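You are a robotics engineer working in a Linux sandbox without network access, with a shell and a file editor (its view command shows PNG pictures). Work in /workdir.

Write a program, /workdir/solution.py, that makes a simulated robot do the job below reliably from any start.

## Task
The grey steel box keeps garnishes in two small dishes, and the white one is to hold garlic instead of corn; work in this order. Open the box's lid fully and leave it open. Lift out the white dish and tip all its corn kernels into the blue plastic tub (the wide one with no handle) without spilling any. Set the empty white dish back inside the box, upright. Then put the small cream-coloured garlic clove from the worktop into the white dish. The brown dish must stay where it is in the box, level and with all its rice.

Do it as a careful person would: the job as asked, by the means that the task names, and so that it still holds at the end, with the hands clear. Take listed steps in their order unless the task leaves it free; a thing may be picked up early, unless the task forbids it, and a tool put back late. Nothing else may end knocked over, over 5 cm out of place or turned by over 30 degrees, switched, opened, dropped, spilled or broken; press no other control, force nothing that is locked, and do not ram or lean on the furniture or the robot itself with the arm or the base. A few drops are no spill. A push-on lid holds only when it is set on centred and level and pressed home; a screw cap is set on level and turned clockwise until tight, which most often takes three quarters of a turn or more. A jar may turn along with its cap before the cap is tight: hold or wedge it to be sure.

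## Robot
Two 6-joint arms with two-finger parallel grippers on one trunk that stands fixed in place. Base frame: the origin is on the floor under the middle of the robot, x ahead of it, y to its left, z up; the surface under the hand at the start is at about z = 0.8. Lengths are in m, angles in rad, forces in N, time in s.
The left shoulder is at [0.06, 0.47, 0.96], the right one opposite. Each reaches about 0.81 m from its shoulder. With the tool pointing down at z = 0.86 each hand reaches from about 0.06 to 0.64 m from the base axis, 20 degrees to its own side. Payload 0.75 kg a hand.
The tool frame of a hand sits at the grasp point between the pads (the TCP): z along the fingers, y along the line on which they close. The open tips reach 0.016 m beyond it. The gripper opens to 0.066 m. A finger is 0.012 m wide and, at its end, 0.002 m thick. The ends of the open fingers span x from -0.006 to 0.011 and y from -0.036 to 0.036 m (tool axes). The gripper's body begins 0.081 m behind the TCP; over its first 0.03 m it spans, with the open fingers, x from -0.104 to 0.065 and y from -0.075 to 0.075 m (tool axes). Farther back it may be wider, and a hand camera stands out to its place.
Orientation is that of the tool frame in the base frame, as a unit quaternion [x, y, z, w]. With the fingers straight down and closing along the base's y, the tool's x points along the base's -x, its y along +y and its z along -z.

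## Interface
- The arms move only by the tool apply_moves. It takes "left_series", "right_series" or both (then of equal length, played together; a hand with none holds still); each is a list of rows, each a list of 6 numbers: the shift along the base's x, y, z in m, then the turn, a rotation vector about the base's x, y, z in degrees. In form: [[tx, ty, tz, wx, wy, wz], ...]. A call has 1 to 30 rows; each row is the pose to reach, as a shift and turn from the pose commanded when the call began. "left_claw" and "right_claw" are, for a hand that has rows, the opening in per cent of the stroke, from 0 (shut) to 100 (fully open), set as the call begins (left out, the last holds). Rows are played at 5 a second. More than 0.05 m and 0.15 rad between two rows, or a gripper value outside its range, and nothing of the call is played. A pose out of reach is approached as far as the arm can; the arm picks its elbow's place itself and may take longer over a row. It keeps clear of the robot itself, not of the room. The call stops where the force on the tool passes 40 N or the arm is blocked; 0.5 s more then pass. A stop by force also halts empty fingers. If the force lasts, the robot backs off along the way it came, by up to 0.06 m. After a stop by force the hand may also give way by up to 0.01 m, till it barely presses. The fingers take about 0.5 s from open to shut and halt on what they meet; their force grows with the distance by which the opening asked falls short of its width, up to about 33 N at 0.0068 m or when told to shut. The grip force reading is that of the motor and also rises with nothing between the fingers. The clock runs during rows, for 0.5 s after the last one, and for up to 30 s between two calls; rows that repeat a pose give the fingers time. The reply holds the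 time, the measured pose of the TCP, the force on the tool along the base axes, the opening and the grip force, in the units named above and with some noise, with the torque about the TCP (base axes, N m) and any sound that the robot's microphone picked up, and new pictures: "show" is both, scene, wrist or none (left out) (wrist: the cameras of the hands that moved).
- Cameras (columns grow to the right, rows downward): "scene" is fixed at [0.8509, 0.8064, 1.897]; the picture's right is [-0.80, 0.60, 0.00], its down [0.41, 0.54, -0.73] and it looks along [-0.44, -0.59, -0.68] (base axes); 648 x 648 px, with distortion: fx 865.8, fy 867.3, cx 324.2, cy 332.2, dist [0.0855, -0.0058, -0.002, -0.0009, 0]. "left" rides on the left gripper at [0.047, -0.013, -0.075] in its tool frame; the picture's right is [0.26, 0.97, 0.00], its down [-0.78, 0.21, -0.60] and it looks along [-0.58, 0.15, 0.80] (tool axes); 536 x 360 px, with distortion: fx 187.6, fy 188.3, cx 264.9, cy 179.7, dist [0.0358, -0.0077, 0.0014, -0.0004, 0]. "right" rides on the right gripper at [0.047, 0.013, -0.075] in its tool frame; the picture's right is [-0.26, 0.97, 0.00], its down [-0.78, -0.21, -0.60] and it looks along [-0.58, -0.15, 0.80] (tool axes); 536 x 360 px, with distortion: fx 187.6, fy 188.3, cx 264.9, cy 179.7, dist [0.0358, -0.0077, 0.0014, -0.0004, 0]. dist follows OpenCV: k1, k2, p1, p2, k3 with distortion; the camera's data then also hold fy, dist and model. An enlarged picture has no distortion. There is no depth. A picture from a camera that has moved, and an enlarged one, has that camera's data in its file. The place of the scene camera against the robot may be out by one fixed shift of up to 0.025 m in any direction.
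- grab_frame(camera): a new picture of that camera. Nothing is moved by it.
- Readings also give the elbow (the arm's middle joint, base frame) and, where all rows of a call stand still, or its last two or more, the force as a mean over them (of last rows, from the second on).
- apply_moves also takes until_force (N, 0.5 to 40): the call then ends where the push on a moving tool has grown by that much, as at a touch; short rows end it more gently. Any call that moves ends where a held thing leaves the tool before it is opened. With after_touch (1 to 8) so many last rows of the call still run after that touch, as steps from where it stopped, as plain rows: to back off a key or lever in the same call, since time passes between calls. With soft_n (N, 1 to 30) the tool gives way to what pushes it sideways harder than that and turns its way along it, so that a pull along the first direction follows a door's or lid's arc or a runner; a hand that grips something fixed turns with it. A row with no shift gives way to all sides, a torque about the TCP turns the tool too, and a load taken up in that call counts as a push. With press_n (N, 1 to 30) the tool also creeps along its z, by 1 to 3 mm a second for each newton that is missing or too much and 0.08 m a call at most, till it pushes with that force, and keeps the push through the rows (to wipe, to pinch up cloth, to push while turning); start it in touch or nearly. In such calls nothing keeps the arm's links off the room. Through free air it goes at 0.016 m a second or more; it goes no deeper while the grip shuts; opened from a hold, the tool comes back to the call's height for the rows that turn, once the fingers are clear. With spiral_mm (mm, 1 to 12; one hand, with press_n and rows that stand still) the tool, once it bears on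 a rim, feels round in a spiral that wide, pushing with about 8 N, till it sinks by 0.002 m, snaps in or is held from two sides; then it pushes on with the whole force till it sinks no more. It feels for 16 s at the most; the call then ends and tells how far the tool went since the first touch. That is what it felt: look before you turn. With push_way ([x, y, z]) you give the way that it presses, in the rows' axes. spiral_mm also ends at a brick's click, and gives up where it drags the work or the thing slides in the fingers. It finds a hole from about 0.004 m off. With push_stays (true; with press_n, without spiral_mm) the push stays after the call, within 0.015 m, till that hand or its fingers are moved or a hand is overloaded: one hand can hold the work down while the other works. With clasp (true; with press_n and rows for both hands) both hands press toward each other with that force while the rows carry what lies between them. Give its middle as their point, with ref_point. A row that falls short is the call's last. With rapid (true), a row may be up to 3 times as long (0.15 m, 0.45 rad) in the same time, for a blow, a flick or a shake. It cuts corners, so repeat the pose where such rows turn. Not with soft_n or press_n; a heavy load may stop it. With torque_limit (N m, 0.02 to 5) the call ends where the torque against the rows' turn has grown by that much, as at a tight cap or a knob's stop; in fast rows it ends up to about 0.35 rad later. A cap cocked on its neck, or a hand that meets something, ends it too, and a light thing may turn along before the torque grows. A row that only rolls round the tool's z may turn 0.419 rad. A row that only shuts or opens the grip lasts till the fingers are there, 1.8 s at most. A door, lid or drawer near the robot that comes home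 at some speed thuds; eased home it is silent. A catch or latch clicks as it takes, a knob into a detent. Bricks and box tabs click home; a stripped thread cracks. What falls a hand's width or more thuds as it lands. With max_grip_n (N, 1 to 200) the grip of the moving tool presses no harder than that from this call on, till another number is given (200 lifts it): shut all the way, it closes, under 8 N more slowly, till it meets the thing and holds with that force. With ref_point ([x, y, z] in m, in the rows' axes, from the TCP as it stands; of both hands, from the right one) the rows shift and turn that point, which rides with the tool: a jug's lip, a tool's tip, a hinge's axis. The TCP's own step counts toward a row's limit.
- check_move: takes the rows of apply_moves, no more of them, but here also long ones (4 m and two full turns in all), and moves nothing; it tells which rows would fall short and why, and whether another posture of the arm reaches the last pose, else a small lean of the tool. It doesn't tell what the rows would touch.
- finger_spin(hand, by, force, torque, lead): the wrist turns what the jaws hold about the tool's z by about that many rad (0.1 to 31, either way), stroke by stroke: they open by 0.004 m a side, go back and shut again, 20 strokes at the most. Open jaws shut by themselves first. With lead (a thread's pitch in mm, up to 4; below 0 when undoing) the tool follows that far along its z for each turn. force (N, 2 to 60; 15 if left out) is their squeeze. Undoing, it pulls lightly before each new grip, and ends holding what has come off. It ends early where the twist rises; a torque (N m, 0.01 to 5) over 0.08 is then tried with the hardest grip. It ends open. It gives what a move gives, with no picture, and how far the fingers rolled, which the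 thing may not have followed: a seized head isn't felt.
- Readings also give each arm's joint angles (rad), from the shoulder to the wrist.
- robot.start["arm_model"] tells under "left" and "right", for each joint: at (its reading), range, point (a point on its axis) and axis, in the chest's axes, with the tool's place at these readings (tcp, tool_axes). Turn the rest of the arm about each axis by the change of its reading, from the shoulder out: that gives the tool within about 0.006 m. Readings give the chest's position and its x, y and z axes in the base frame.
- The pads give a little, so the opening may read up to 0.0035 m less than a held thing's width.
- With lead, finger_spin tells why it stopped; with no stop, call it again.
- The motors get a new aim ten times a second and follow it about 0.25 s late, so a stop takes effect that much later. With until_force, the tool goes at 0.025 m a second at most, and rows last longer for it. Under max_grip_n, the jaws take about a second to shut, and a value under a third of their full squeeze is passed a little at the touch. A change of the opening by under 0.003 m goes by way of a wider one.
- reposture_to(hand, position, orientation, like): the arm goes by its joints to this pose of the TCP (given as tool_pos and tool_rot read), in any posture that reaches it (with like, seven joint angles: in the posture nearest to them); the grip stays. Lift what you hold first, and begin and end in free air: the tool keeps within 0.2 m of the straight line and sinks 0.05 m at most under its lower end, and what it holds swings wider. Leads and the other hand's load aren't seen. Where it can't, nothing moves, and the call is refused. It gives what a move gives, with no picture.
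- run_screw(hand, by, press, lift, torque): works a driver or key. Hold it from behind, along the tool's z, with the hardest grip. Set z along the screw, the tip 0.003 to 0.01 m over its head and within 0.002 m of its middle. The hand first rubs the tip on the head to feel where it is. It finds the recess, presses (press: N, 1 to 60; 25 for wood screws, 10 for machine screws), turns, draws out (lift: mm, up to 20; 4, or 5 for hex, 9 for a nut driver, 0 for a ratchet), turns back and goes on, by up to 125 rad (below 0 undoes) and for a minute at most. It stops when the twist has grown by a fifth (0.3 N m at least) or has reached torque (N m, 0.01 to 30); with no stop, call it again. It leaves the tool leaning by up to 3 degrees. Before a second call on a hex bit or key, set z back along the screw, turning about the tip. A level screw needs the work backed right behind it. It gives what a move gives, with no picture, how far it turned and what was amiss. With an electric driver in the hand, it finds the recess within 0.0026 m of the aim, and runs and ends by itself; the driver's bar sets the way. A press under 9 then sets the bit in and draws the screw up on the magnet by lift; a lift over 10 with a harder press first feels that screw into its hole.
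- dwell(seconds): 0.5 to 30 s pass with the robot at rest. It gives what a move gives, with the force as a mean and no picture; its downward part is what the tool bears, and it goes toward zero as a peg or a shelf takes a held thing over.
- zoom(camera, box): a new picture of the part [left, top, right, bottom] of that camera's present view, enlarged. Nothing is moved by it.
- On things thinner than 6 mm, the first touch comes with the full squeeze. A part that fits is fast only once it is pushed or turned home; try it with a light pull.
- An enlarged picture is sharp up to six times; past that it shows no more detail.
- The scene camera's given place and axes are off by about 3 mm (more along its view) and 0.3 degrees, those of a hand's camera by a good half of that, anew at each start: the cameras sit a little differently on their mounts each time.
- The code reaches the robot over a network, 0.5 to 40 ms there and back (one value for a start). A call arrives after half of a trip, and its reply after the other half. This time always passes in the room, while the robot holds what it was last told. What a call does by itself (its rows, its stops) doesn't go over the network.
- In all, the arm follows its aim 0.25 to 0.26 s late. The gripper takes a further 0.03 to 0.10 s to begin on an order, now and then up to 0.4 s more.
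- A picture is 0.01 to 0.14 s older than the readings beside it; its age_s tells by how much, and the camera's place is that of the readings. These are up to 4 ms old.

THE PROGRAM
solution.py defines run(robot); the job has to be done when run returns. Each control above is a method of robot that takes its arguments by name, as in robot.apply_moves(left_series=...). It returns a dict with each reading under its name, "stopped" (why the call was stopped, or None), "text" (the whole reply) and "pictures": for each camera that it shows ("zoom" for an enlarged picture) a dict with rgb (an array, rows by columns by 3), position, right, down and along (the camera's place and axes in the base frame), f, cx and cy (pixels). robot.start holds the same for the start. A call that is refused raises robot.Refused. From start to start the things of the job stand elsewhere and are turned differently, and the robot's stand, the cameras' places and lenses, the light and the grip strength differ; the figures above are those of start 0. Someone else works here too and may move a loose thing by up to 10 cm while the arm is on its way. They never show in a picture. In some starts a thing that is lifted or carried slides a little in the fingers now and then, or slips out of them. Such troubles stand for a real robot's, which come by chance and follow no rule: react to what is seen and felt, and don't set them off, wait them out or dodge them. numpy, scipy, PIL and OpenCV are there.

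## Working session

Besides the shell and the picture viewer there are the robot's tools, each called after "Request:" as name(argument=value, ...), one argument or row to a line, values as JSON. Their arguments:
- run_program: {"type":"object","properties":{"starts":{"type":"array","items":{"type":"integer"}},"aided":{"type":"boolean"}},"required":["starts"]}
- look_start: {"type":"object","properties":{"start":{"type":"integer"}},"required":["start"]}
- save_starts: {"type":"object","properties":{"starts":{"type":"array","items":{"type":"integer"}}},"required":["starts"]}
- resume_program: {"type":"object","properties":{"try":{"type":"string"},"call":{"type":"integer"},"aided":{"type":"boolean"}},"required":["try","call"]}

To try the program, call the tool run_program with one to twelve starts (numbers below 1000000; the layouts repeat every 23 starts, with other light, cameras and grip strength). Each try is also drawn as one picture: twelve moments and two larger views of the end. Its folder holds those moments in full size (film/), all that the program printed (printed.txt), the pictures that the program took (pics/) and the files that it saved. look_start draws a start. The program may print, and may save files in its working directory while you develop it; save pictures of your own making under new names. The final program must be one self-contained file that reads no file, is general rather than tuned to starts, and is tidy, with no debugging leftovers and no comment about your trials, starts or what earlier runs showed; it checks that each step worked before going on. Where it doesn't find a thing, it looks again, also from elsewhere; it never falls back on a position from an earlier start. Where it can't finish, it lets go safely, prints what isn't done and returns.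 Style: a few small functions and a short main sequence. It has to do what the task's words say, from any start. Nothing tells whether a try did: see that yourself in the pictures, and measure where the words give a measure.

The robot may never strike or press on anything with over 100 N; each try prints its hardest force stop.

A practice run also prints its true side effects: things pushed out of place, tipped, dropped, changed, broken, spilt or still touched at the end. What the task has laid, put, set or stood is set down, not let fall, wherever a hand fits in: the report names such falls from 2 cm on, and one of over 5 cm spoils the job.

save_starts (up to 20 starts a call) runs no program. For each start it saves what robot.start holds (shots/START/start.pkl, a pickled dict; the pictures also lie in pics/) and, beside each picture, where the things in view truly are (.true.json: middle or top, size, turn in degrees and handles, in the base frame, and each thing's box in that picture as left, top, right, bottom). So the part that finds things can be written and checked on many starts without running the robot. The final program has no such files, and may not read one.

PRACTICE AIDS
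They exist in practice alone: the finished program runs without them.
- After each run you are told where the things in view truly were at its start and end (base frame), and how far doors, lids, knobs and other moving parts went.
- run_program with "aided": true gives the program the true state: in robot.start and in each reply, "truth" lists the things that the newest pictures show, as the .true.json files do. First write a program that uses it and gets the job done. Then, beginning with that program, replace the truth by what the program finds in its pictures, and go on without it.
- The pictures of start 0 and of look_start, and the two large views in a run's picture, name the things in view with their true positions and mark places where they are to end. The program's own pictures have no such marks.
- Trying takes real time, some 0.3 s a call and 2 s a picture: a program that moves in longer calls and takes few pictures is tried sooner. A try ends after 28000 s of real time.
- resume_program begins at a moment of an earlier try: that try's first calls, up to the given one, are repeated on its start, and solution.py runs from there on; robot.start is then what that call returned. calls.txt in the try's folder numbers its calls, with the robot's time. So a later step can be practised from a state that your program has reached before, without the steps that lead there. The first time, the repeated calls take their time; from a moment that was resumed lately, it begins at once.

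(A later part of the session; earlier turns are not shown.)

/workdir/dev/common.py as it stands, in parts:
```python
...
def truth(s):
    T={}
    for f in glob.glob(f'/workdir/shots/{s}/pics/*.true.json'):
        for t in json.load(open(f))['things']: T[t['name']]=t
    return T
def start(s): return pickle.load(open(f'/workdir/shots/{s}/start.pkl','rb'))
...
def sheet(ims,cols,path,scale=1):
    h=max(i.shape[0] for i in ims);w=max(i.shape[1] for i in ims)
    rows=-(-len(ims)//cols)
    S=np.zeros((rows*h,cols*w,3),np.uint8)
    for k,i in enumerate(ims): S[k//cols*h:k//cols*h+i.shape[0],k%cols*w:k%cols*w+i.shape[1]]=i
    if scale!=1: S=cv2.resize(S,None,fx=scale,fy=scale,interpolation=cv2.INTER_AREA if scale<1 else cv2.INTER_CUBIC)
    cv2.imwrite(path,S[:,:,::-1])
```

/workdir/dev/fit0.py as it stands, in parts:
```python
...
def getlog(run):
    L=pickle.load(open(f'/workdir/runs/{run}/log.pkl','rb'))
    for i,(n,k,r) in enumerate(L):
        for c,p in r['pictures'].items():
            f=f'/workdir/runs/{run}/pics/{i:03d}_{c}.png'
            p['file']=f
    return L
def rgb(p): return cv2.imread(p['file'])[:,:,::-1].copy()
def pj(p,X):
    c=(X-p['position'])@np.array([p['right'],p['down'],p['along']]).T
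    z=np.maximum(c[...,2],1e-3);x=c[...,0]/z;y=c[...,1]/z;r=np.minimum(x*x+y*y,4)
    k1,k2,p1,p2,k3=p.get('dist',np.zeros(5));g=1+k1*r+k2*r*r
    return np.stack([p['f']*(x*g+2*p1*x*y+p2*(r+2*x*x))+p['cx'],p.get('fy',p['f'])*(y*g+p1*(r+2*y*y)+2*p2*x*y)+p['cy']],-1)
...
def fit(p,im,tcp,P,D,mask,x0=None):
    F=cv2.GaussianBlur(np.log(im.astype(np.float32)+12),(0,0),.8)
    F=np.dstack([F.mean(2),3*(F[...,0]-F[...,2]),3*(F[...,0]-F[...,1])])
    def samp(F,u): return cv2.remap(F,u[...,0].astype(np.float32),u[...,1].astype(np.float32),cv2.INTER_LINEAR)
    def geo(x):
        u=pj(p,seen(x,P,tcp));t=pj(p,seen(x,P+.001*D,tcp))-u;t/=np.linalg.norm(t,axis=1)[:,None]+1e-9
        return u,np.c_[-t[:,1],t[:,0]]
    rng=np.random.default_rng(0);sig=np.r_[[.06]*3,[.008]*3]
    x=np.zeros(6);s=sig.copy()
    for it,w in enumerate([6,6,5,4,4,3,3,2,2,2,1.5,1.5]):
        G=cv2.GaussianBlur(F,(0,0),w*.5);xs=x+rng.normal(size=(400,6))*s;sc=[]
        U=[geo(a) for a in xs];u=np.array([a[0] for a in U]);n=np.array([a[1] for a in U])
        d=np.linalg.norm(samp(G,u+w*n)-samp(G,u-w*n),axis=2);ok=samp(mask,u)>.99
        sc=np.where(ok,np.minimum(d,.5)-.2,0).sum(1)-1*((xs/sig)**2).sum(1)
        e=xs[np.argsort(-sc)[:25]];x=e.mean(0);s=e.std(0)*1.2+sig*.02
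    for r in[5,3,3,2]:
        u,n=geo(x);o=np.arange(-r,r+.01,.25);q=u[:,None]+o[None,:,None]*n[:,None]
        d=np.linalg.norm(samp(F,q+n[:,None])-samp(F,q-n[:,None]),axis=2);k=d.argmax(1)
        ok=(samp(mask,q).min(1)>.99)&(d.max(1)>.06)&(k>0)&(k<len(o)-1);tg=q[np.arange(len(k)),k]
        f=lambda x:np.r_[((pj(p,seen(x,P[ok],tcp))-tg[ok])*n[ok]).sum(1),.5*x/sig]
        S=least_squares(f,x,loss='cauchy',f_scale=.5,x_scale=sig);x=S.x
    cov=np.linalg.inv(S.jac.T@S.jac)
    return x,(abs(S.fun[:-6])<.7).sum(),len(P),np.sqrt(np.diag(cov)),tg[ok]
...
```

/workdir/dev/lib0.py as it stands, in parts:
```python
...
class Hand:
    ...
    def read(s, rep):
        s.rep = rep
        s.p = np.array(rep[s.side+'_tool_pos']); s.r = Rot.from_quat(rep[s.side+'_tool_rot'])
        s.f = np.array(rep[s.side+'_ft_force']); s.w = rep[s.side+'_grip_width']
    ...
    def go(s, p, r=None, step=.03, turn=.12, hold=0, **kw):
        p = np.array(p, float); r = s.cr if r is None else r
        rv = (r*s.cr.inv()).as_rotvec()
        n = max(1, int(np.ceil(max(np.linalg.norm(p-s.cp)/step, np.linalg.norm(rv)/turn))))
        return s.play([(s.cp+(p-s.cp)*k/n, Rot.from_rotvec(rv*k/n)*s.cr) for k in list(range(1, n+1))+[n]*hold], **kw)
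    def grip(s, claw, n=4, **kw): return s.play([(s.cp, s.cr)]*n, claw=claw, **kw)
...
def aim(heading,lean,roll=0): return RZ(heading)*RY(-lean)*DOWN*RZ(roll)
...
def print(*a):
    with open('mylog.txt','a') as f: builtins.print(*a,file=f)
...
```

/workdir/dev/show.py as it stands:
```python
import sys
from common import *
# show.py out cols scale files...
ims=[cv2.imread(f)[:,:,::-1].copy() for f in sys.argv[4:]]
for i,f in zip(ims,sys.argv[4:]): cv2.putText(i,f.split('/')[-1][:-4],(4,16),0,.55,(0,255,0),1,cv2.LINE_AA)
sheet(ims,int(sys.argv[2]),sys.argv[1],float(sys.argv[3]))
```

View /tmp/a.png

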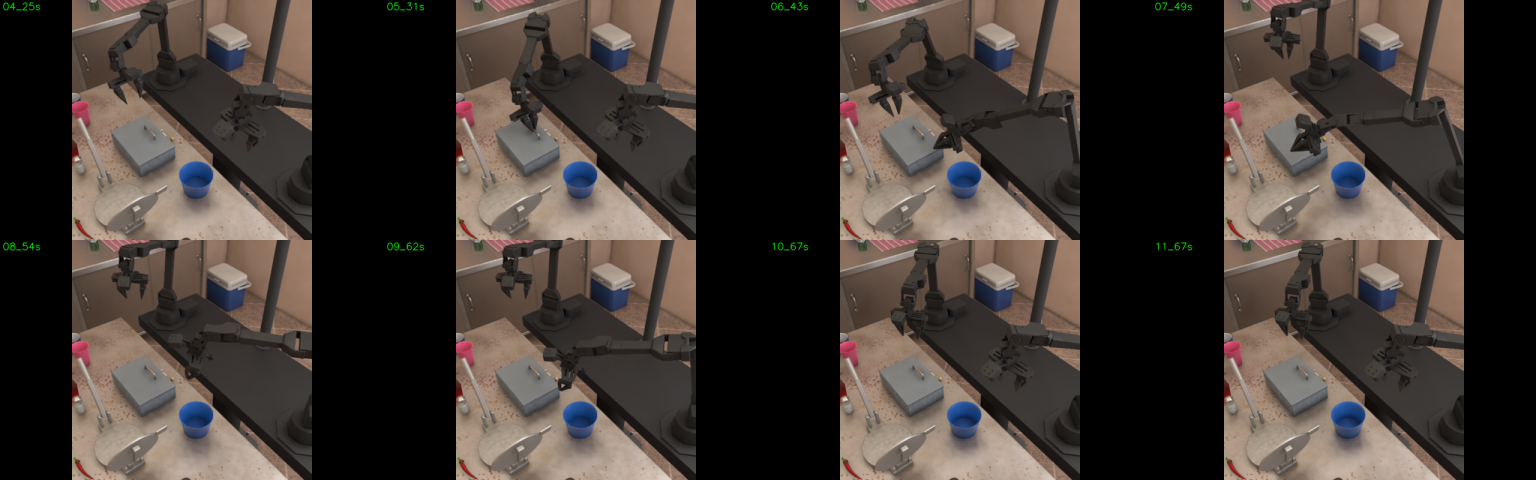

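```bash
cd /workdir/dev && ls ../runs/006_start0/pics/*.png | xargs -n1 basename | tr '\n' ' ' && python3 - <<'E'
s=open('fit0.py').read()
s=s.replace("""    for i,(n,k,r) in enumerate(L):
        for c,p in r['pictures'].items():
            f=f'/workdir/runs/{run}/pics/{i:03d}_{c}.png'
            p['file']=f
""","""    F={c:sorted(glob.glob(f'/workdir/runs/{run}/pics/*_{c}.png')) for c in('left','right','scene','zoom')}
    for i,(n,k,r) in enumerate(L):
        for c,p in r['pictures'].items(): p['file']=F[c].pop(0)
""").replace("range(400,6)","").replace("size=(400,6)","size=(250,6)")
open('fit0.py','w').write(s)
E
rm /tmp/a.png; time python3 fit0.py | sort -k1,1n -k3,3 -k2,2n
```

```text
000_left.png 000_right.png 000_scene.png 002_left.png 004_left.png 005_left.png 007_left.png 009_right.png 010_right.png 011_right.png 013_right.png 027_left.png 029_left.png 031_left.png 033_left.png 037_right.png 037_scene.png 0 0 l rot [-18.3   1.3   0.4] tool [18.3  1.3 -0.3] t [ 12.7 -35.5   6.2] 98 359 sd [5.7 2.6 5.2] q [ -0. -19.  91.   0. 109.  -0.]
0 2 l rot [1.4 5.6 0.5] tool [ 1.2  5.6 -0.4] t [28.8  2.7  8.5] 204 359 sd [1.9 2.  1.8] q [ 53.  38.  19.  -0. 123.  28.]
0 3 l rot [0.4 0.9 1.6] tool [-0.1  0.9 -1.7] t [-0.4  4.1  1.5] 228 359 sd [0.7 0.5 0.9] q [57. 16. 81. -1. 66.  8.]
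0 4 l rot [0.1 1.5 1.3] tool [ 1.  -0.6 -1.6] t [2.6 2.8 3. ] 203 297 sd [1.8 0.6 1.4] q [ 57.  20.  72.   0.  69. -84.]
0 0 r rot [-3.1 -0.1  2. ] tool [ 3.1 -0.1 -2. ] t [1.8 0.9 8.7] 224 314 sd [1.4 4.9 1.2] q [ 50.   9.  64.   0. 108.  50.]
0 6 r rot [-1.6 -0.   2. ] tool [ 1.6  0.  -2. ] t [ 2.5 -6.3  4.9] 169 214 sd [3.  4.5 1.8] q [ 43.  20.  49.   0. 111.  43.]
0 7 r rot [-2.9 -0.7  2.6] tool [ 2.5 -0.2 -3. ] t [-1.2 -2.6  4.7] 100 214 sd [0.8 1.4 0.8] q [45. 13. 87. -6. 73. 36.]
0 8 r rot [-2.6 -0.9  3.4] tool [-0.6  2.7 -3.4] t [-2.2 -4.3  1.4] 154 297 sd [2.5 0.4 1.2] q [ 26.   5.  94.  24.  73. -70.]
0 9 r rot [-2.2 -1.8  3.8] tool [-0.   2.3 -4.1] t [-2.8 -6.   1.5] 106 214 sd [1.6 2.4 1.2] q [ 35.  12.  96.  24.  60. -65.]
2 0 l rot [-6.1  1.4 -0.3] tool [6.1 1.4 0.3] t [ -3.8 -10.6  -1.3] 72 359 sd [6.4 5.7 4.9] q [ 60.  18.  50.  -0. 112.  60.]
2 2 l rot [1.9 3.1 2.2] tool [-1.3  3.3 -2.3] t [5.7 9.  8.9] 220 359 sd [1.9 1.8 1.9] q [ 57.  39.  14.   0. 124.  47.]
2 3 l rot [0.8 3.7 3.3] tool [ 0.4  3.1 -4. ] t [4.  6.5 3.2] 220 359 sd [0.8 0.9 1.5] q [61. 15. 81. -2. 66. 26.]
2 4 l rot [0.6 3.6 2.9] tool [ 2.9 -0.6 -3.6] t [2.3 6.4 2.9] 204 359 sd [0.8 0.8 1.4] q [ 61.  19.  72.  -1.  71. -65.]
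2 0 r rot [ 1.5 -0.7  0.4] tool [-1.5 -0.7 -0.4] t [-3.6 11.2  6.7] 223 314 sd [1.4 5.8 2.1] q [ 60.  13.  59.   0. 109.  60.]
2 6 r rot [ 0.2 -1.2  0.4] tool [-0.2 -1.2 -0.4] t [-1.2 12.4  5.9] 234 314 sd [1.3 4.3 1.1] q [ 43.  19.  50.   0. 111.  43.]
2 7 r rot [ 0.8 -2.   0.7] tool [-0.6 -2.1 -0.7] t [-2.9  7.9  3.7] 111 314 sd [1.  1.7 0.8] q [40. 18. 76. -4. 76. 31.]
2 8 r rot [ 0.6 -2.9  0.2] tool [ 2.6 -0.6 -1.4] t [-5.6  1.3  1.9] 140 297 sd [2.2 0.7 1.2] q [ 23.  13.  82.  24.  77. -72.]
2 9 r rot [ 0.8 -2.5  0.1] tool [ 2.2 -0.7 -1.2] t [-4.4  2.9  2.6] 103 214 sd [1.5 2.3 1.2] q [ 32.  20.  84.  24.  65. -67.]
4 0 l rot [ 4.3 -0.5  2.2] tool [-4.2 -0.4 -2.3] t [  1.  -18.9  14.8] 209 359 sd [1.8 2.5 1.8] q [ 60.  18.  51.   0. 112.  60.]
4 2 l rot [ 3.6 -0.3  2.1] tool [-3.5  1.  -2.1] t [  1.3 -14.4  10.3] 239 359 sd [1.6 2.1 1.5] q [ 55.  39.  16.   1. 125.  34.]
4 3 l rot [ 0.6 -0.5  1.1] tool [-1.1  0.1 -0.8] t [1.1 0.2 2.1] 212 359 sd [0.6 0.7 0.9] q [59. 15. 81. -1. 66. 13.]
4 4 l rot [0.3 0.2 0.9] tool [ 0.3  0.3 -0.9] t [0.7 2.3 3.1] 155 297 sd [1.5 0.7 1.7] q [ 59.  20.  71.  -1.  70. -77.]
4 0 r rot [ 1.7 -1.5  1. ] tool [-1.7 -1.5 -1. ] t [-2.7 12.6  9.4] 221 314 sd [1.3 5.1 1.5] q [ 60.  18.  51.   0. 112.  60.]
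4 6 r rot [ 2.4 -3.5  1. ] tool [-2.4 -3.5 -1. ] t [-2.5  2.4 -0.8] 141 214 sd [2.7 2.8 2.1] q [ 43.  20.  48.   1. 112.  43.]
4 7 r rot [ 1.2 -3.   1.7] tool [-1.  -3.2 -1.6] t [-3.9  8.6  4.1] 103 314 sd [1.2 1.6 0.8] q [49. 19. 77. -6. 77. 39.]
4 8 r rot [ 0.6 -4.5  0.1] tool [ 4.1 -0.5 -2. ] t [-6.3  3.7  2.6] 148 297 sd [1.8 0.6 1. ] q [ 32.  10.  88.  23.  72. -63.]
4 9 r rot [ 0.7 -4.   0.4] tool [ 3.5 -0.6 -2.1] t [-4.3  4.6  3.5] 109 214 sd [1.3 2.4 1.1] q [ 40.  18.  88.  23.  61. -59.]
10 0 l rot [0. 0. 0.] tool [-0. -0. -0.] t [0. 0. 0.] 0 359 sd [16. 16. 16.] q [  0. -19.  91.  -0. 109.   0.]
10 2 l rot [5.  4.9 0.4] tool [-2.8  6.4 -0.4] t [30.2  6.  -7.8] 131 359 sd [1.9 2.9 2.1] q [ 54.  40.  16.  -0. 122.  31.]
10 3 l rot [ 4.6 -3.1 -0.6] tool [-4.9  1.3  2.2] t [ 0.4 -3.2 -3.9] 191 359 sd [3.  1.6 2. ] q [58. 15. 81. -1. 66. 10.]
10 4 l rot [ 4. -2. -1.] tool [1.7 3.7 2.2] t [ 0.9  0.6 -4.1] 215 297 sd [2.1 1.1 1.4] q [ 57.  19.  73.   0.  69. -81.]
10 0 r rot [-2.2  0.5  1.8] tool [ 2.2  0.5 -1.8] t [ 5.6 -4.5  1.2] 216 314 sd [1.3 5.2 1.1] q [ 50.   5.  69.   0. 106.  49.]
10 6 r rot [-2.2  0.8  1.6] tool [ 2.2  0.8 -1.6] t [ 6.7 -3.2  0.1] 180 214 sd [2.3 5.  0.8] q [ 43.  19.  50.   0. 111.  43.]
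10 7 r rot [-2.6  0.8  2.2] tool [ 2.1  1.2 -2.5] t [ 5.9 -2.9 -1.1] 101 314 sd [1.1 1.4 0.7] q [39.  7. 95. -5. 71. 31.]
10 8 r rot [-1.8  0.9  3.1] tool [-2.1  1.9 -2.4] t [ 0.7  0.4 -1.1] 158 297 sd [1.8 0.5 1. ] q [ 18.   1.  98.  25.  76. -77.]
10 9 r rot [-1.5  0.7  3.4] tool [-2.1  1.6 -2.7] t [ 0.8 -1.2 -1.7] 109 214 sd [1.3 2.4 0.8] q [ 29.   8. 102.  26.  61. -72.]
15 0 l rot [-0.9  1.2 -3.9] tool [0.9 1.2 3.9] t [-1.9  0.9 10.8] 172 359 sd [2.1 2.8 3. ] q [ 61.  31.  30.   0. 120.  61.]
15 2 l rot [-0.8  1.3 -4.1] tool [0.9 1.3 4.1] t [-0.   0.5 11.3] 215 359 sd [1.9 2.4 2.4] q [ 61.  39.  15.   0. 127.  58.]
15 3 l rot [-0.7  0.5 -2.5] tool [1.5 0.5 2.1] t [-2.8  2.7  5.4] 208 359 sd [1.  1.2 1.7] q [66. 15. 80. -4. 68. 38.]
15 4 l rot [-0.7  0.6 -2.9] tool [ 0.6 -1.7  2.4] t [-0.2  3.   7.3] 245 359 sd [1.1 0.8 1.2] q [ 65.  19.  72.  -3.  71. -53.]
15 0 r rot [-4.  -1.6  0.7] tool [ 4.  -1.5 -0.6] t [ 6.5 -6.8  2.3] 219 314 sd [1.3 5.7 1.4] q [ 49.  -1.  76.   0. 105.  49.]
15 6 r rot [-4.1 -0.8  0.1] tool [ 4.1 -0.8 -0.1] t [ 6.8 -4.3  0.3] 175 214 sd [2.2 5.2 0.8] q [ 43.  20.  49.   0. 111.  43.]
15 7 r rot [-4.5 -1.1  2.2] tool [ 4.2 -0.3 -2.9] t [ 5.3 -4.8  0. ] 93 314 sd [2.1 1.6 0.9] q [39.  6. 95. -5. 71. 30.]
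15 8 r rot [-4.4  0.   3.1] tool [-1.3  4.4 -2.6] t [ 0.5 -2.4 -6.2] 174 297 sd [1.6 0.4 0.8] q [ 18.   1.  98.  25.  75. -77.]
15 9 r rot [-3.9 -0.5  3.9] tool [-1.3  3.9 -3.6] t [ 0.2 -2.3 -6.3] 99 214 sd [1.1 2.3 0.7] q [ 29.   8. 103.  26.  60. -73.]
20 0 l rot [-0.6  2.2 -2.1] tool [0.6 2.1 2.2] t [-3.5  2.5  8.4] 239 359 sd [1.7 1.6 1.9] q [ 50.   7.  67.   0. 107.  50.]
20 2 l rot [ 2.2  5.4 -2.1] tool [0.8 5.8 2.1] t [ 18.8 -13.9  14.1] 213 359 sd [1.6 2.2 1.6] q [ 50.  29.  37.   1. 115.  20.]
20 3 l rot [ 0.6  1.2 -0.8] tool [0.8 1.2 0.5] t [-1.4 -0.1  6.2] 206 359 sd [0.6 0.6 1. ] q [54. 12. 87.  1. 64. -1.]
20 4 l rot [-0.9  1.4 -1.4] tool [ 0.1 -2.   0.8] t [2.9 2.5 4.6] 153 297 sd [2.2 0.6 1.6] q [ 53.  17.  78.   1.  68. -92.]
20 0 r rot [ 0.6 -0.3 -1.8] tool [-0.6 -0.3  1.8] t [-3.1 10.2 15.2] 202 314 sd [1.4 4.9 1.9] q [ 60.  19.  50.   0. 112.  60.]
20 6 r rot [-1.2 -2.1 -2.2] tool [ 1.2 -2.1  2.2] t [-4.2 14.  17.3] 174 297 sd [4.2 2.  1.9] q [ 43.  19.  50.   1. 111.  43.]
20 7 r rot [ 0.7 -1.2 -1.5] tool [-0.2 -1.3  1.5] t [-4.7  7.6  8.1] 140 314 sd [0.5 1.3 0.6] q [53. 26. 64. -6. 82. 43.]
20 8 r rot [ 0.2 -0.5 -1.9] tool [ 1.2 -0.2  1.6] t [0.6 0.  7.1] 156 297 sd [1.8 0.5 0.9] q [ 38.  16.  80.  21.  72. -57.]
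20 9 r rot [ 0.5 -0.5 -1.5] tool [ 1.1 -0.5  1.2] t [-0.5  0.6  5.6] 103 214 sd [1.2 2.5 0.9] q [ 45.  25.  77.  21.  63. -52.]
real	1m40.245s
user	1m39.646s
sys	0m0.354s
```

```bash
cd /workdir/dev
cat > col.py <<'E'
from fit0 import *
np.set_printoptions(precision=2)
def feats(px):
    l=np.log(px.astype(float)+8);return np.array([np.median(l.mean(-1)),np.median(l[...,0]-l[...,2]),np.median(l[...,0]-l[...,1])])
crops=[]
for s in range(23):
    st=start(s);T=truth(s);o=f'{s:2d}'
    for c in['scene','right']:
        p=st['pictures'][c];im=p['rgb'];b=np.array(T['cash box']['centre'])
        def at(P):
            u=pj(p,np.array(P)).round().astype(int);u=u[(u[:,0]>=0)&(u[:,1]>=0)&(u[:,0]<im.shape[1])&(u[:,1]<im.shape[0])];return im[u[:,1],u[:,0]]
        lid=feats(at([[b[0]+dx,b[1]+dy,.88] for dx in(-.06,-.01,.02) for dy in(-.07,-.05,0,.03)]))
        tb=feats(at([[x,y,.8] for x in np.linspace(.27,.55,10) for y in np.linspace(-.45,.4,30) if abs(y-b[1])>.17 or x<.3]))
        o+=f' | lid {lid} tab-lid {tb-lid}'
    print(o)
    p=st['pictures']['left'];u=pj(p,np.array(T['garlic clove']['centre'])).astype(int);a=np.pad(p['rgb'],((40,40),(40,40),(0,0)));u=np.clip(u,0,[535,359])
    crops.append(a[u[1]:u[1]+80,u[0]:u[0]+80])
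sheet(crops,12,'/tmp/a.png',1.6)
for s in (2,):
  for n,k,r in getlog(f'006_start{s}'):
    t=[t['centre'] for t in r.get('truth',[]) if t['name']=='plastic tub']
    if t and r['t']<25: print(r['t'],r['left_tool_pos'],t)
E
python3 col.py; python3 show.py /tmp/b.png 3 1 ../runs/006_start{4,20}/pics/0{31,33}_left.png ../runs/006_start{4,20}/pics/037_right.png; ls ../runs/006_start4/pics/*.png | xargs -n1 basename | tr '\n' ' '
```

```text
 0 | lid [5.01 0.07 0.01] tab-lid [0.03 0.17 0.1 ] | lid [4.81 0.   0.  ] tab-lid [0.14 0.19 0.11]
 1 | lid [4.84 0.03 0.02] tab-lid [0.15 0.19 0.1 ] | lid [4.83 0.1  0.06] tab-lid [0.22 0.18 0.1 ]
 2 | lid [5.01 0.03 0.  ] tab-lid [0.19 0.07 0.06] | lid [4.88 0.06 0.01] tab-lid [-0.06  0.19  0.11]
 3 | lid [4.83 0.12 0.08] tab-lid [0.48 0.03 0.02] | lid [4.74 0.09 0.05] tab-lid [0.28 0.16 0.09]
 4 | lid [4.82 0.1  0.08] tab-lid [0.23 0.1  0.06] | lid [4.78 0.05 0.05] tab-lid [0.14 0.18 0.09]
 5 | lid [5.05 0.05 0.02] tab-lid [0.13 0.13 0.07] | lid [5.12 0.09 0.05] tab-lid [0.19 0.16 0.09]
 6 | lid [4.86 0.04 0.03] tab-lid [0.09 0.09 0.07] | lid [4.89 0.14 0.08] tab-lid [0.14 0.16 0.1 ]
 7 | lid [4.89 0.04 0.01] tab-lid [0.08 0.22 0.12] | lid [ 4.9  -0.02 -0.02] tab-lid [0.07 0.17 0.1 ]
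 8 | lid [5.04 0.01 0.01] tab-lid [0.08 0.04 0.04] | lid [ 5.1  -0.02 -0.02] tab-lid [0.11 0.16 0.1 ]
 9 | lid [5.09 0.01 0.01] tab-lid [0.06 0.1  0.07] | lid [4.92 0.1  0.06] tab-lid [-0.24  0.17  0.1 ]
10 | lid [4.78 0.07 0.03] tab-lid [0.21 0.14 0.08] | lid [4.82 0.06 0.01] tab-lid [0.14 0.16 0.1 ]
11 | lid [4.76 0.07 0.03] tab-lid [0.1 0.2 0.1] | lid [ 4.92 -0.01 -0.02] tab-lid [0.03 0.18 0.1 ]
12 | lid [4.98 0.03 0.01] tab-lid [-0.02  0.17  0.1 ] | lid [5.01 0.03 0.01] tab-lid [0.08 0.18 0.1 ]
13 | lid [5.03 0.03 0.02] tab-lid [-0.    0.23  0.12] | lid [5.   0.03 0.02] tab-lid [0.03 0.16 0.11]
14 | lid [ 4.8  -0.03 -0.03] tab-lid [0.03 0.18 0.1 ] | lid [4.73 0.01 0.  ] tab-lid [-0.16  0.22  0.11]
15 | lid [4.93 0.13 0.08] tab-lid [0.07 0.14 0.09] | lid [4.88 0.05 0.02] tab-lid [0.17 0.17 0.1 ]
16 | lid [ 4.75 -0.01 -0.01] tab-lid [0.45 0.04 0.04] | lid [4.87 0.08 0.05] tab-lid [0.17 0.14 0.09]
17 | lid [5.   0.05 0.01] tab-lid [0.04 0.16 0.09] | lid [5.06 0.12 0.06] tab-lid [0.12 0.18 0.1 ]
18 | lid [4.87 0.08 0.05] tab-lid [0.4  0.06 0.03] | lid [4.99 0.1  0.06] tab-lid [0.12 0.17 0.1 ]
19 | lid [4.73 0.05 0.03] tab-lid [0.21 0.13 0.08] | lid [4.85 0.12 0.06] tab-lid [0.15 0.17 0.1 ]
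20 | lid [4.83 0.06 0.04] tab-lid [0.1  0.18 0.1 ] | lid [4.82 0.28 0.16] tab-lid [0.09 0.17 0.1 ]
21 | lid [4.96 0.07 0.03] tab-lid [-0.11  0.17  0.09] | lid [4.97 0.09 0.04] tab-lid [-0.06  0.2   0.11]
22 | lid [ 5.11 -0.02  0.01] tab-lid [0.34 0.05 0.03] | lid [ 4.95 -0.12 -0.08] tab-lid [0.08 0.19 0.1 ]
0.0 [0.2732, 0.0981, 1.1347] [[0.47, 0.133, 0.845]]
2.2 [0.2732, 0.0981, 1.1347] [[0.47, 0.133, 0.845]]
3.4 [0.3241, 0.0625, 1.1324] [[0.47, 0.133, 0.845]]
5.6 [0.3022, 0.0389, 1.0155] [[0.47, 0.133, 0.845]]
9.5 [0.3185, 0.0211, 1.0307] [[0.47, 0.133, 0.845]]
15.1 [0.2128, 0.3069, 1.1417] [[0.47, 0.133, 0.845]]
17.6 [0.2126, 0.3073, 1.1415] [[0.47, 0.133, 0.845]]
19.8 [0.2123, 0.3072, 1.1417] [[0.47, 0.133, 0.845]]
23.4 [0.212, 0.3075, 1.1417] [[0.47, 0.133, 0.845]]
24.7 [0.212, 0.3076, 1.1417] [[0.47, 0.133, 0.845]]
000_left.png 000_right.png 000_scene.png 002_left.png 003_left.png 005_left.png 006_left.png 008_right.png 009_right.png 010_right.png 012_right.png 026_left.png 028_left.png 030_left.png 032_left.png 036_right.png 036_scene.png [ WARN:0@0.539] global loadsave.cpp:275 findDecoder imread_('../runs/006_start4/pics/031_left.png'): can't open/read file: check file path/integrity
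Traceback (most recent call last):
  File "/workdir/dev/show.py", line 4, in <module>
    ims=[cv2.imread(f)[:,:,::-1].copy() for f in sys.argv[4:]]
         ~~~~~~~~~~~~~^^^^^^^^^^
TypeError: 'NoneType' object is not subscriptable
```

```bash
cd /workdir/dev && cat > g1.py <<'E'
from fit0 import *
ims=[]
for s in(4,20):
    L=getlog(f'006_start{s}');P=[(c,p,r) for n,k,r in L for c,p in r['pictures'].items() if c!='scene'][-3:]
    ims+=[rgb(p)[:200] for c,p,r in P]
def finger(w,sg):
    return np.array([[x,sg*(w/2+y),z] for z,xs,th in[(.016,(-.006,.006),.003),(-.012,(-.014,.014),.012),(-.04,(-.022,.022),.026),(-.06,(-.022,.022),.03)] for x in xs for y in(0,th)])
L=getlog('005_start1') if False else getlog('006_start4')
sel=[(c,p,r) for n,k,r in L for c,p in r['pictures'].items() if c=='left']
for c,p,r in [sel[2],sel[5],sel[-1]]:
    im=(255*(rgb(p)/255)**.6).astype(np.uint8);R=Rot.from_quat(r[c+'_tool_rot']);t=np.array(r[c+'_tool_pos'])
    for sg in(-1,1):
        u=pj(p,R.apply(finger(r[c+'_grip_width'],sg))+t).clip(-3000,3000).astype(np.int32)
        cv2.polylines(im,[cv2.convexHull(u)],True,(0,255,0))
        for a in u: cv2.circle(im,tuple(a.tolist()),2,(255,0,0))
    ims.append(im)
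g=cv2.imread('/tmp/a.png')[:,:,::-1]
A=np.vstack([np.hstack(ims[0:3]),np.hstack(ims[3:6]),np.hstack(ims[6:9]),np.pad(g,((0,0),(0,1608-g.shape[1]),(0,0)))])
cv2.imwrite('/tmp/b.png',A[:,:,::-1])
for n,k,r in getlog(f'006_start2'):
    t=[t['centre'] for t in r.get('truth',[]) if t['name']=='plastic tub']
    if t and r['t']>25: print(r['t'],r['left_tool_pos'],t)
E
python3 g1.py
```

```text
26.1 [0.2119, 0.3077, 1.1417] [[0.47, 0.133, 0.845]]
29.2 [0.2117, 0.3083, 1.1415] [[0.47, 0.133, 0.845]]
32.1 [0.2115, 0.3085, 1.1416] [[0.47, 0.133, 0.845]]
34.7 [0.2788, 0.0815, 1.0512] [[0.47, 0.133, 0.845]]
36.0 [0.306, 0.0449, 0.9559] [[0.47, 0.133, 0.845]]
37.4 [0.3552, 0.0238, 0.9453] [[0.51, 0.18, 0.845]]
38.1 [0.3609, 0.0228, 0.9499] [[0.514, 0.185, 0.845]]
40.5 [0.3613, 0.0224, 0.95] [[0.514, 0.185, 0.845]]
41.6 [0.3614, 0.0222, 0.9502] [[0.514, 0.185, 0.845]]
44.4 [0.3616, 0.0219, 0.9505] [[0.514, 0.185, 0.845]]
47.9 [0.477, 0.0222, 1.0123] [[0.514, 0.185, 0.845]]
49.5 [0.362, 0.0554, 1.0625] [[0.514, 0.185, 0.845]]
51.9 [0.3613, 0.0561, 1.0618] [[0.514, 0.185, 0.845]]
54.4 [0.3076, 0.0911, 1.0609] [[0.514, 0.185, 0.845]]
58.4 [0.3387, 0.0604, 0.9346] [[0.514, 0.185, 0.845]]
61.7 [0.3396, 0.0612, 0.9911] [[0.514, 0.185, 0.845]]
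64.5 [0.2116, 0.306, 1.1381] [[0.514, 0.185, 0.845]]
67.2 [0.2115, 0.3067, 1.1389] [[0.514, 0.185, 0.845]]
```

View /tmp/b.png

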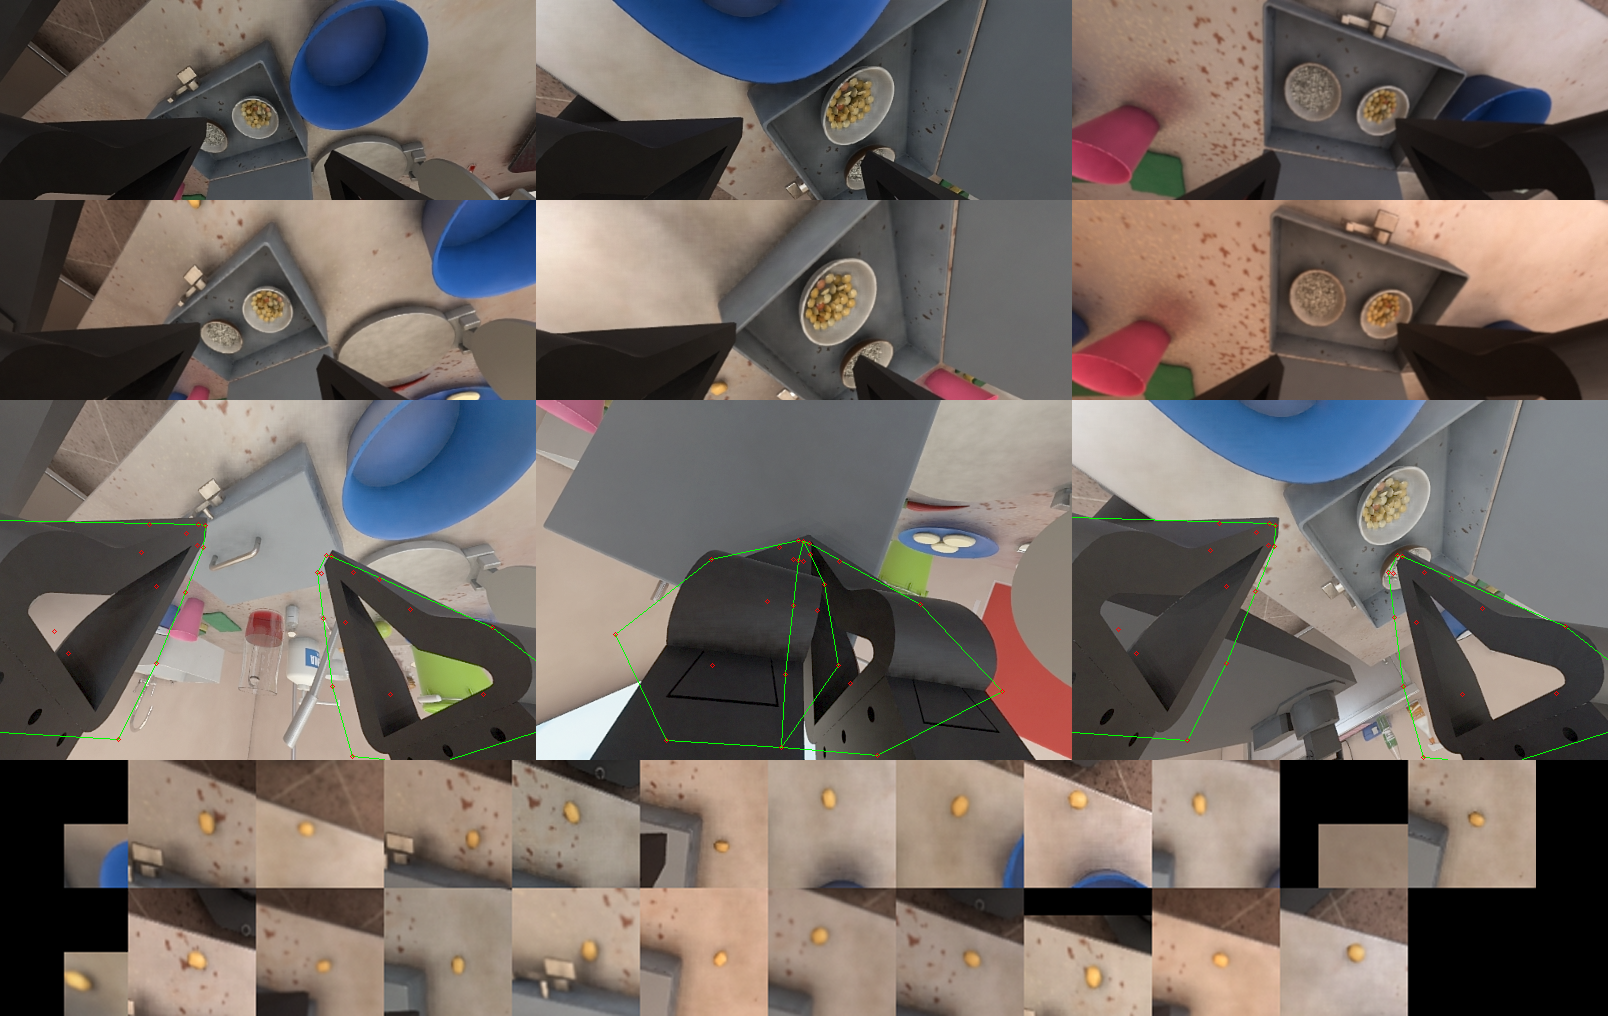

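```bash
cd /workdir
cat > dev/e3.py <<'E'
def zoom_at(robot, side, X, half):
    p = robot.grab_frame(camera=side)['pictures'][side]
    c = np.array([p['right'], p['down'], p['along']]) @ (X-p['position'])
    u, v = p['f']*c[0]/c[2]+p['cx'], p['f']*c[1]/c[2]+p['cy']; h = p['f']*half/c[2]
    print('zoom', u, v, h)
    robot.zoom(camera=side, box=[int(max(0, u-h)), int(max(0, v-h*.75)), int(min(535, u+h)), int(min(359, v+h*.75))])
def main(robot):
    L, R = Hand(robot, 'left'), Hand(robot, 'right')
    d = np.array([.433, -.063, .834])
    r = aim(80, 22, 90)
    g = d+[-.007, -.037, -.001]
    R.go(g+[0, -.02, .12], r, claw=35)
    R.go(g+[0, -.012, .03], r, hold=2, show='wrist')
    R.go(g, r, step=.01, hold=2, show='both')
    R.go(R.cp+(g-R.p), hold=2, show='both')
    R.grip(0, n=6, max_grip_n=200, show='both')
    R.go(g+[0, 0, .12], r, step=.015, show='both')
    R.go([.36, -.08, .98], aim(90, 22, 90), show='both', hold=3)
    R.go([.36, -.08, .98], aim(20, 22, 90), show='both', hold=3)
    L.go([.34, .16, .99], aim(-80, 68, 0), hold=3, show='wrist')
    zoom_at(robot, 'left', R.p+[.02, 0, .02], .11)
    R.go([.36, -.08, .98], aim(20, 22, 0), show='both', hold=3)
    zoom_at(robot, 'left', R.p+[-.01, 0, .05], .13)
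E
cat dev/lib0.py dev/e3.py > solution.py; tail -3 runs/005_start1/calls.txt
```

```text
20 41.9 s apply_moves
21 44.6 s apply_moves
22 46.8 s apply_moves
```

Request:
resume_program(
  try="005_start1",
  call=22,
  aided=true,
)

```text
start 1: the program ran to its end; ended at 71 s after 14 calls; force stops 0; side effects: dish is still touched; picture: runs/007_start1/film.png
truly, at the start (base frame, m): cash box lid middle [0.429, -0.12, 0.873], turned to -0.0 degrees (shut 0.0, open 100.0); plastic tub middle [0.337, 0.235, 0.845], turned -77.0 degrees; garlic clove middle [0.278, -0.071, 0.807], turned 143.0 degrees; cash box hook middle [0.331, -0.131, 0.834], turned to 80.0 degrees (shut 0.0, open 80.0); cash box middle [0.43, -0.12, 0.832], turned -90.0 degrees; press lever middle [0.65, -0.1, 0.997], turned to 115.0 degrees (shut -14.0, open 115.0); press plate middle [0.647, 0.215, 0.933], turned to 105.0 degrees (shut 0.0, open 105.0)
truly, at the end (base frame, m): cash box lid middle [0.547, -0.116, 0.953], turned to 100.0 degrees (shut 0.0, open 100.0); dip dish middle [0.36, -0.042, 0.944], turned -66.0 degrees; plastic tub middle [0.337, 0.235, 0.845], turned -77.0 degrees; cash box top [0.434, -0.118, 0.804], turned -89.0 degrees; garlic clove middle [0.278, -0.071, 0.807], turned 143.0 degrees; dip dish middle [0.435, -0.179, 0.819], turned -89.0 degrees; cash box hook middle [0.335, -0.131, 0.834], turned to 80.0 degrees (shut 0.0, open 80.0); cash box middle [0.434, -0.118, 0.832], turned -89.0 degrees; press lever middle [0.65, -0.1, 0.997], turned to 115.0 degrees (shut -14.0, open 115.0); press plate middle [0.647, 0.215, 0.933], turned to 105.0 degrees (shut 0.0, open 105.0); kitchen scale tare button middle [0.544, 0.365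, 0.819], slid to -0.0 (shut 0.0, open 0.002); tortilla press middle [0.65, 0.071, 0.843], turned -90.0 degrees; sealed salt shaker middle [0.7, -0.18, 0.844], turned -90.0 degrees; kitchen scale middle [0.63, 0.42, 0.809], turned -90.0 degrees; hibiscus jug middle [0.74, -0.3, 0.905], turned -50.0 degrees; plastic cup middle [0.57, -0.45, 0.854], turned -90.0 degrees
truly, parts that move: cash box lid turns from 0 (shut) to 100 (open) degrees: -0 at the start, -0 to 100 on the way, 100 at the end; cash box hook turns from 0 (shut) to 80 (open) degrees: 80 at the start, 80 to 80 on the way, 80 at the end; press lever turns from -14 (shut) to 115 (open) degrees: 115 at the start, 115 to 115 on the way, 115 at the end; press plate turns from 0 (shut) to 105 (open) degrees: 105 at the start, 105 to 105 on the way, 105 at the end; kitchen scale tare button slides from 0 (shut) to 2 (open) mm: -0 at the start, -0 to -0 on the way, -0 at the end; second utensil cabinet drawer slides from 0 (shut) to 475 (open) mm: 0 at the start, 0 to 0 on the way, 0 at the end
```

```bash
cd /workdir/dev; cut -c1-150 ../runs/007_start1/mylog.txt; python3 - <<'E'
from fit0 import *
L=pickle.load(open('/workdir/runs/007_start1/log.pkl','rb'))
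for n,k,r in L:
    print(r.get('t'),[(t['centre'],t['tilt']) for t in r.get('truth',[]) if t['name']=='dip dish'][:1], r.get('right_tool_pos'))
F=sorted(glob.glob('/workdir/runs/007_start1/pics/*.png'));print([f.split('/')[-1] for f in F])
Z=[cv2.resize(cv2.imread(f)[:,:,::-1],None,fx=1.5,fy=1.5,interpolation=cv2.INTER_CUBIC) for f in F if 'zoom' in f]
Z=[(255*(z/255)**.7).astype(np.uint8)[:600,:804] for z in Z]
R=[cv2.imread(f)[:220,:,::-1] for f in F if 'right' in f][-8:-2]
Z=[np.pad(z,((0,600-z.shape[0]),(0,804-z.shape[1]),(0,0))) for z in Z]
cv2.imwrite('/tmp/a.png',np.vstack([np.hstack(Z),np.hstack(R[:3]),np.hstack(R[3:])])[:,:,::-1])
E
```

```text
right t 48.7 cmd [ 0.426 -0.12   0.953] err [1.6 3.8 5.1] rot [-0.6 -1.3 -0.1] F [3.4 2.7 6.5] w 0.0227 0.0 None
right t 50.5 cmd [ 0.426 -0.112  0.863] err [2.8 1.9 4.7] rot [-0.4 -1.  -0.8] F [3.8 2.8 7.1] w 0.0227 0.1 None
right t 52.2 cmd [ 0.426 -0.1    0.833] err [-0.5 -0.5 -1.9] rot [-1.  -0.5 -0.8] F [-9.  -8.   4.1] w 0.0227 0.1 None
right t 53.3 cmd [ 0.4265 -0.0995  0.8349] err [ 0.   0.3 -2.6] rot [-0.9 -0.6 -0.8] F [-13.3 -11.9   1.8] w 0.0227 0.0 None
right t 55.3 cmd [ 0.4265 -0.0995  0.8349] err [ 0.6  0.6 -1.7] rot [-1.  -0.6 -0.9] F [-11.3 -10.6   1.7] w 0.0076 33.1 None
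right t 57.5 cmd [ 0.426 -0.1    0.953] err [  0.4   0.7 -24.6] rot [-2.5  1.1 -0.5] F [ -3.2  -1.8 -10.3] w 0.0076 32.7 None
right t 59.2 cmd [ 0.36 -0.08  0.98] err [  6.2   3.2 -16.7] rot [-2.   0.4 -0.9] F [10.   8.8 -2.6] w 0.0076 32.4 None
right t 62.6 cmd [ 0.36 -0.08  0.98] err [ 1.   1.1 -2.9] rot [-2.1  0.2 -0.7] F [-3.  -6.  -0.2] w 0.0077 32.8 None
left t 66.8 cmd [0.34 0.16 0.99] err [-4.7  4.2  8. ] rot [-0.8  0.7 -1.1] F [ 1.7 -2.9  4.5] w 0.0659 0.1 None
zoom 256.02015715213884 138.15720131393604 63.17483163200189
right t 70.7 cmd [ 0.36 -0.08  0.98] err [ 2.2  4.7 -7.6] rot [-0.9 -0.5 -0.2] F [ 6.8 11.9  3. ] w 0.0076 32.9 None
zoom 236.93344372513027 149.42956327326254 75.86040342007615
46.8 [([0.433, -0.063, 0.819], 0)] [0.3954, -0.1857, 1.0508]
48.7 [([0.433, -0.063, 0.819], 0)] [0.4276, -0.1162, 0.9581]
50.5 [([0.433, -0.063, 0.819], 0)] [0.4288, -0.1101, 0.8677]
52.2 [([0.433, -0.063, 0.819], 0)] [0.4255, -0.1005, 0.8311]
53.3 [([0.433, -0.063, 0.819], 0)] [0.4265, -0.0992, 0.8323]
55.3 [([0.433, -0.057, 0.82], 2)] [0.4271, -0.0989, 0.8332]
57.5 [([0.431, -0.058, 0.912], 6)] [0.4264, -0.0993, 0.9284]
59.2 [([0.365, -0.035, 0.947], 5)] [0.3662, -0.0768, 0.9633]
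62.6 [([0.401, -0.064, 0.962], 6)] [0.361, -0.0789, 0.9771]
66.8 [([0.401, -0.064, 0.962], 6)] [0.3611, -0.0784, 0.9772]
None [([0.401, -0.064, 0.962], 6)] None
None [([0.401, -0.064, 0.962], 6)] None
70.7 [([0.36, -0.042, 0.944], 35)] [0.3622, -0.0753, 0.9724]
None [([0.36, -0.042, 0.944], 35)] None
None [([0.36, -0.042, 0.944], 35)] None
['030_right.png', '030_scene.png', '032_right.png', '033_right.png', '033_scene.png', '034_right.png', '034_scene.png', '035_right.png', '035_scene.png', '036_right.png', '036_scene.png', '037_right.png', '037_scene.png', '038_right.png', '038_scene.png', '039_left.png', '040_left.png', '041_zoom.png', '042_right.png', '042_scene.png', '043_left.png', '044_zoom.png']
```

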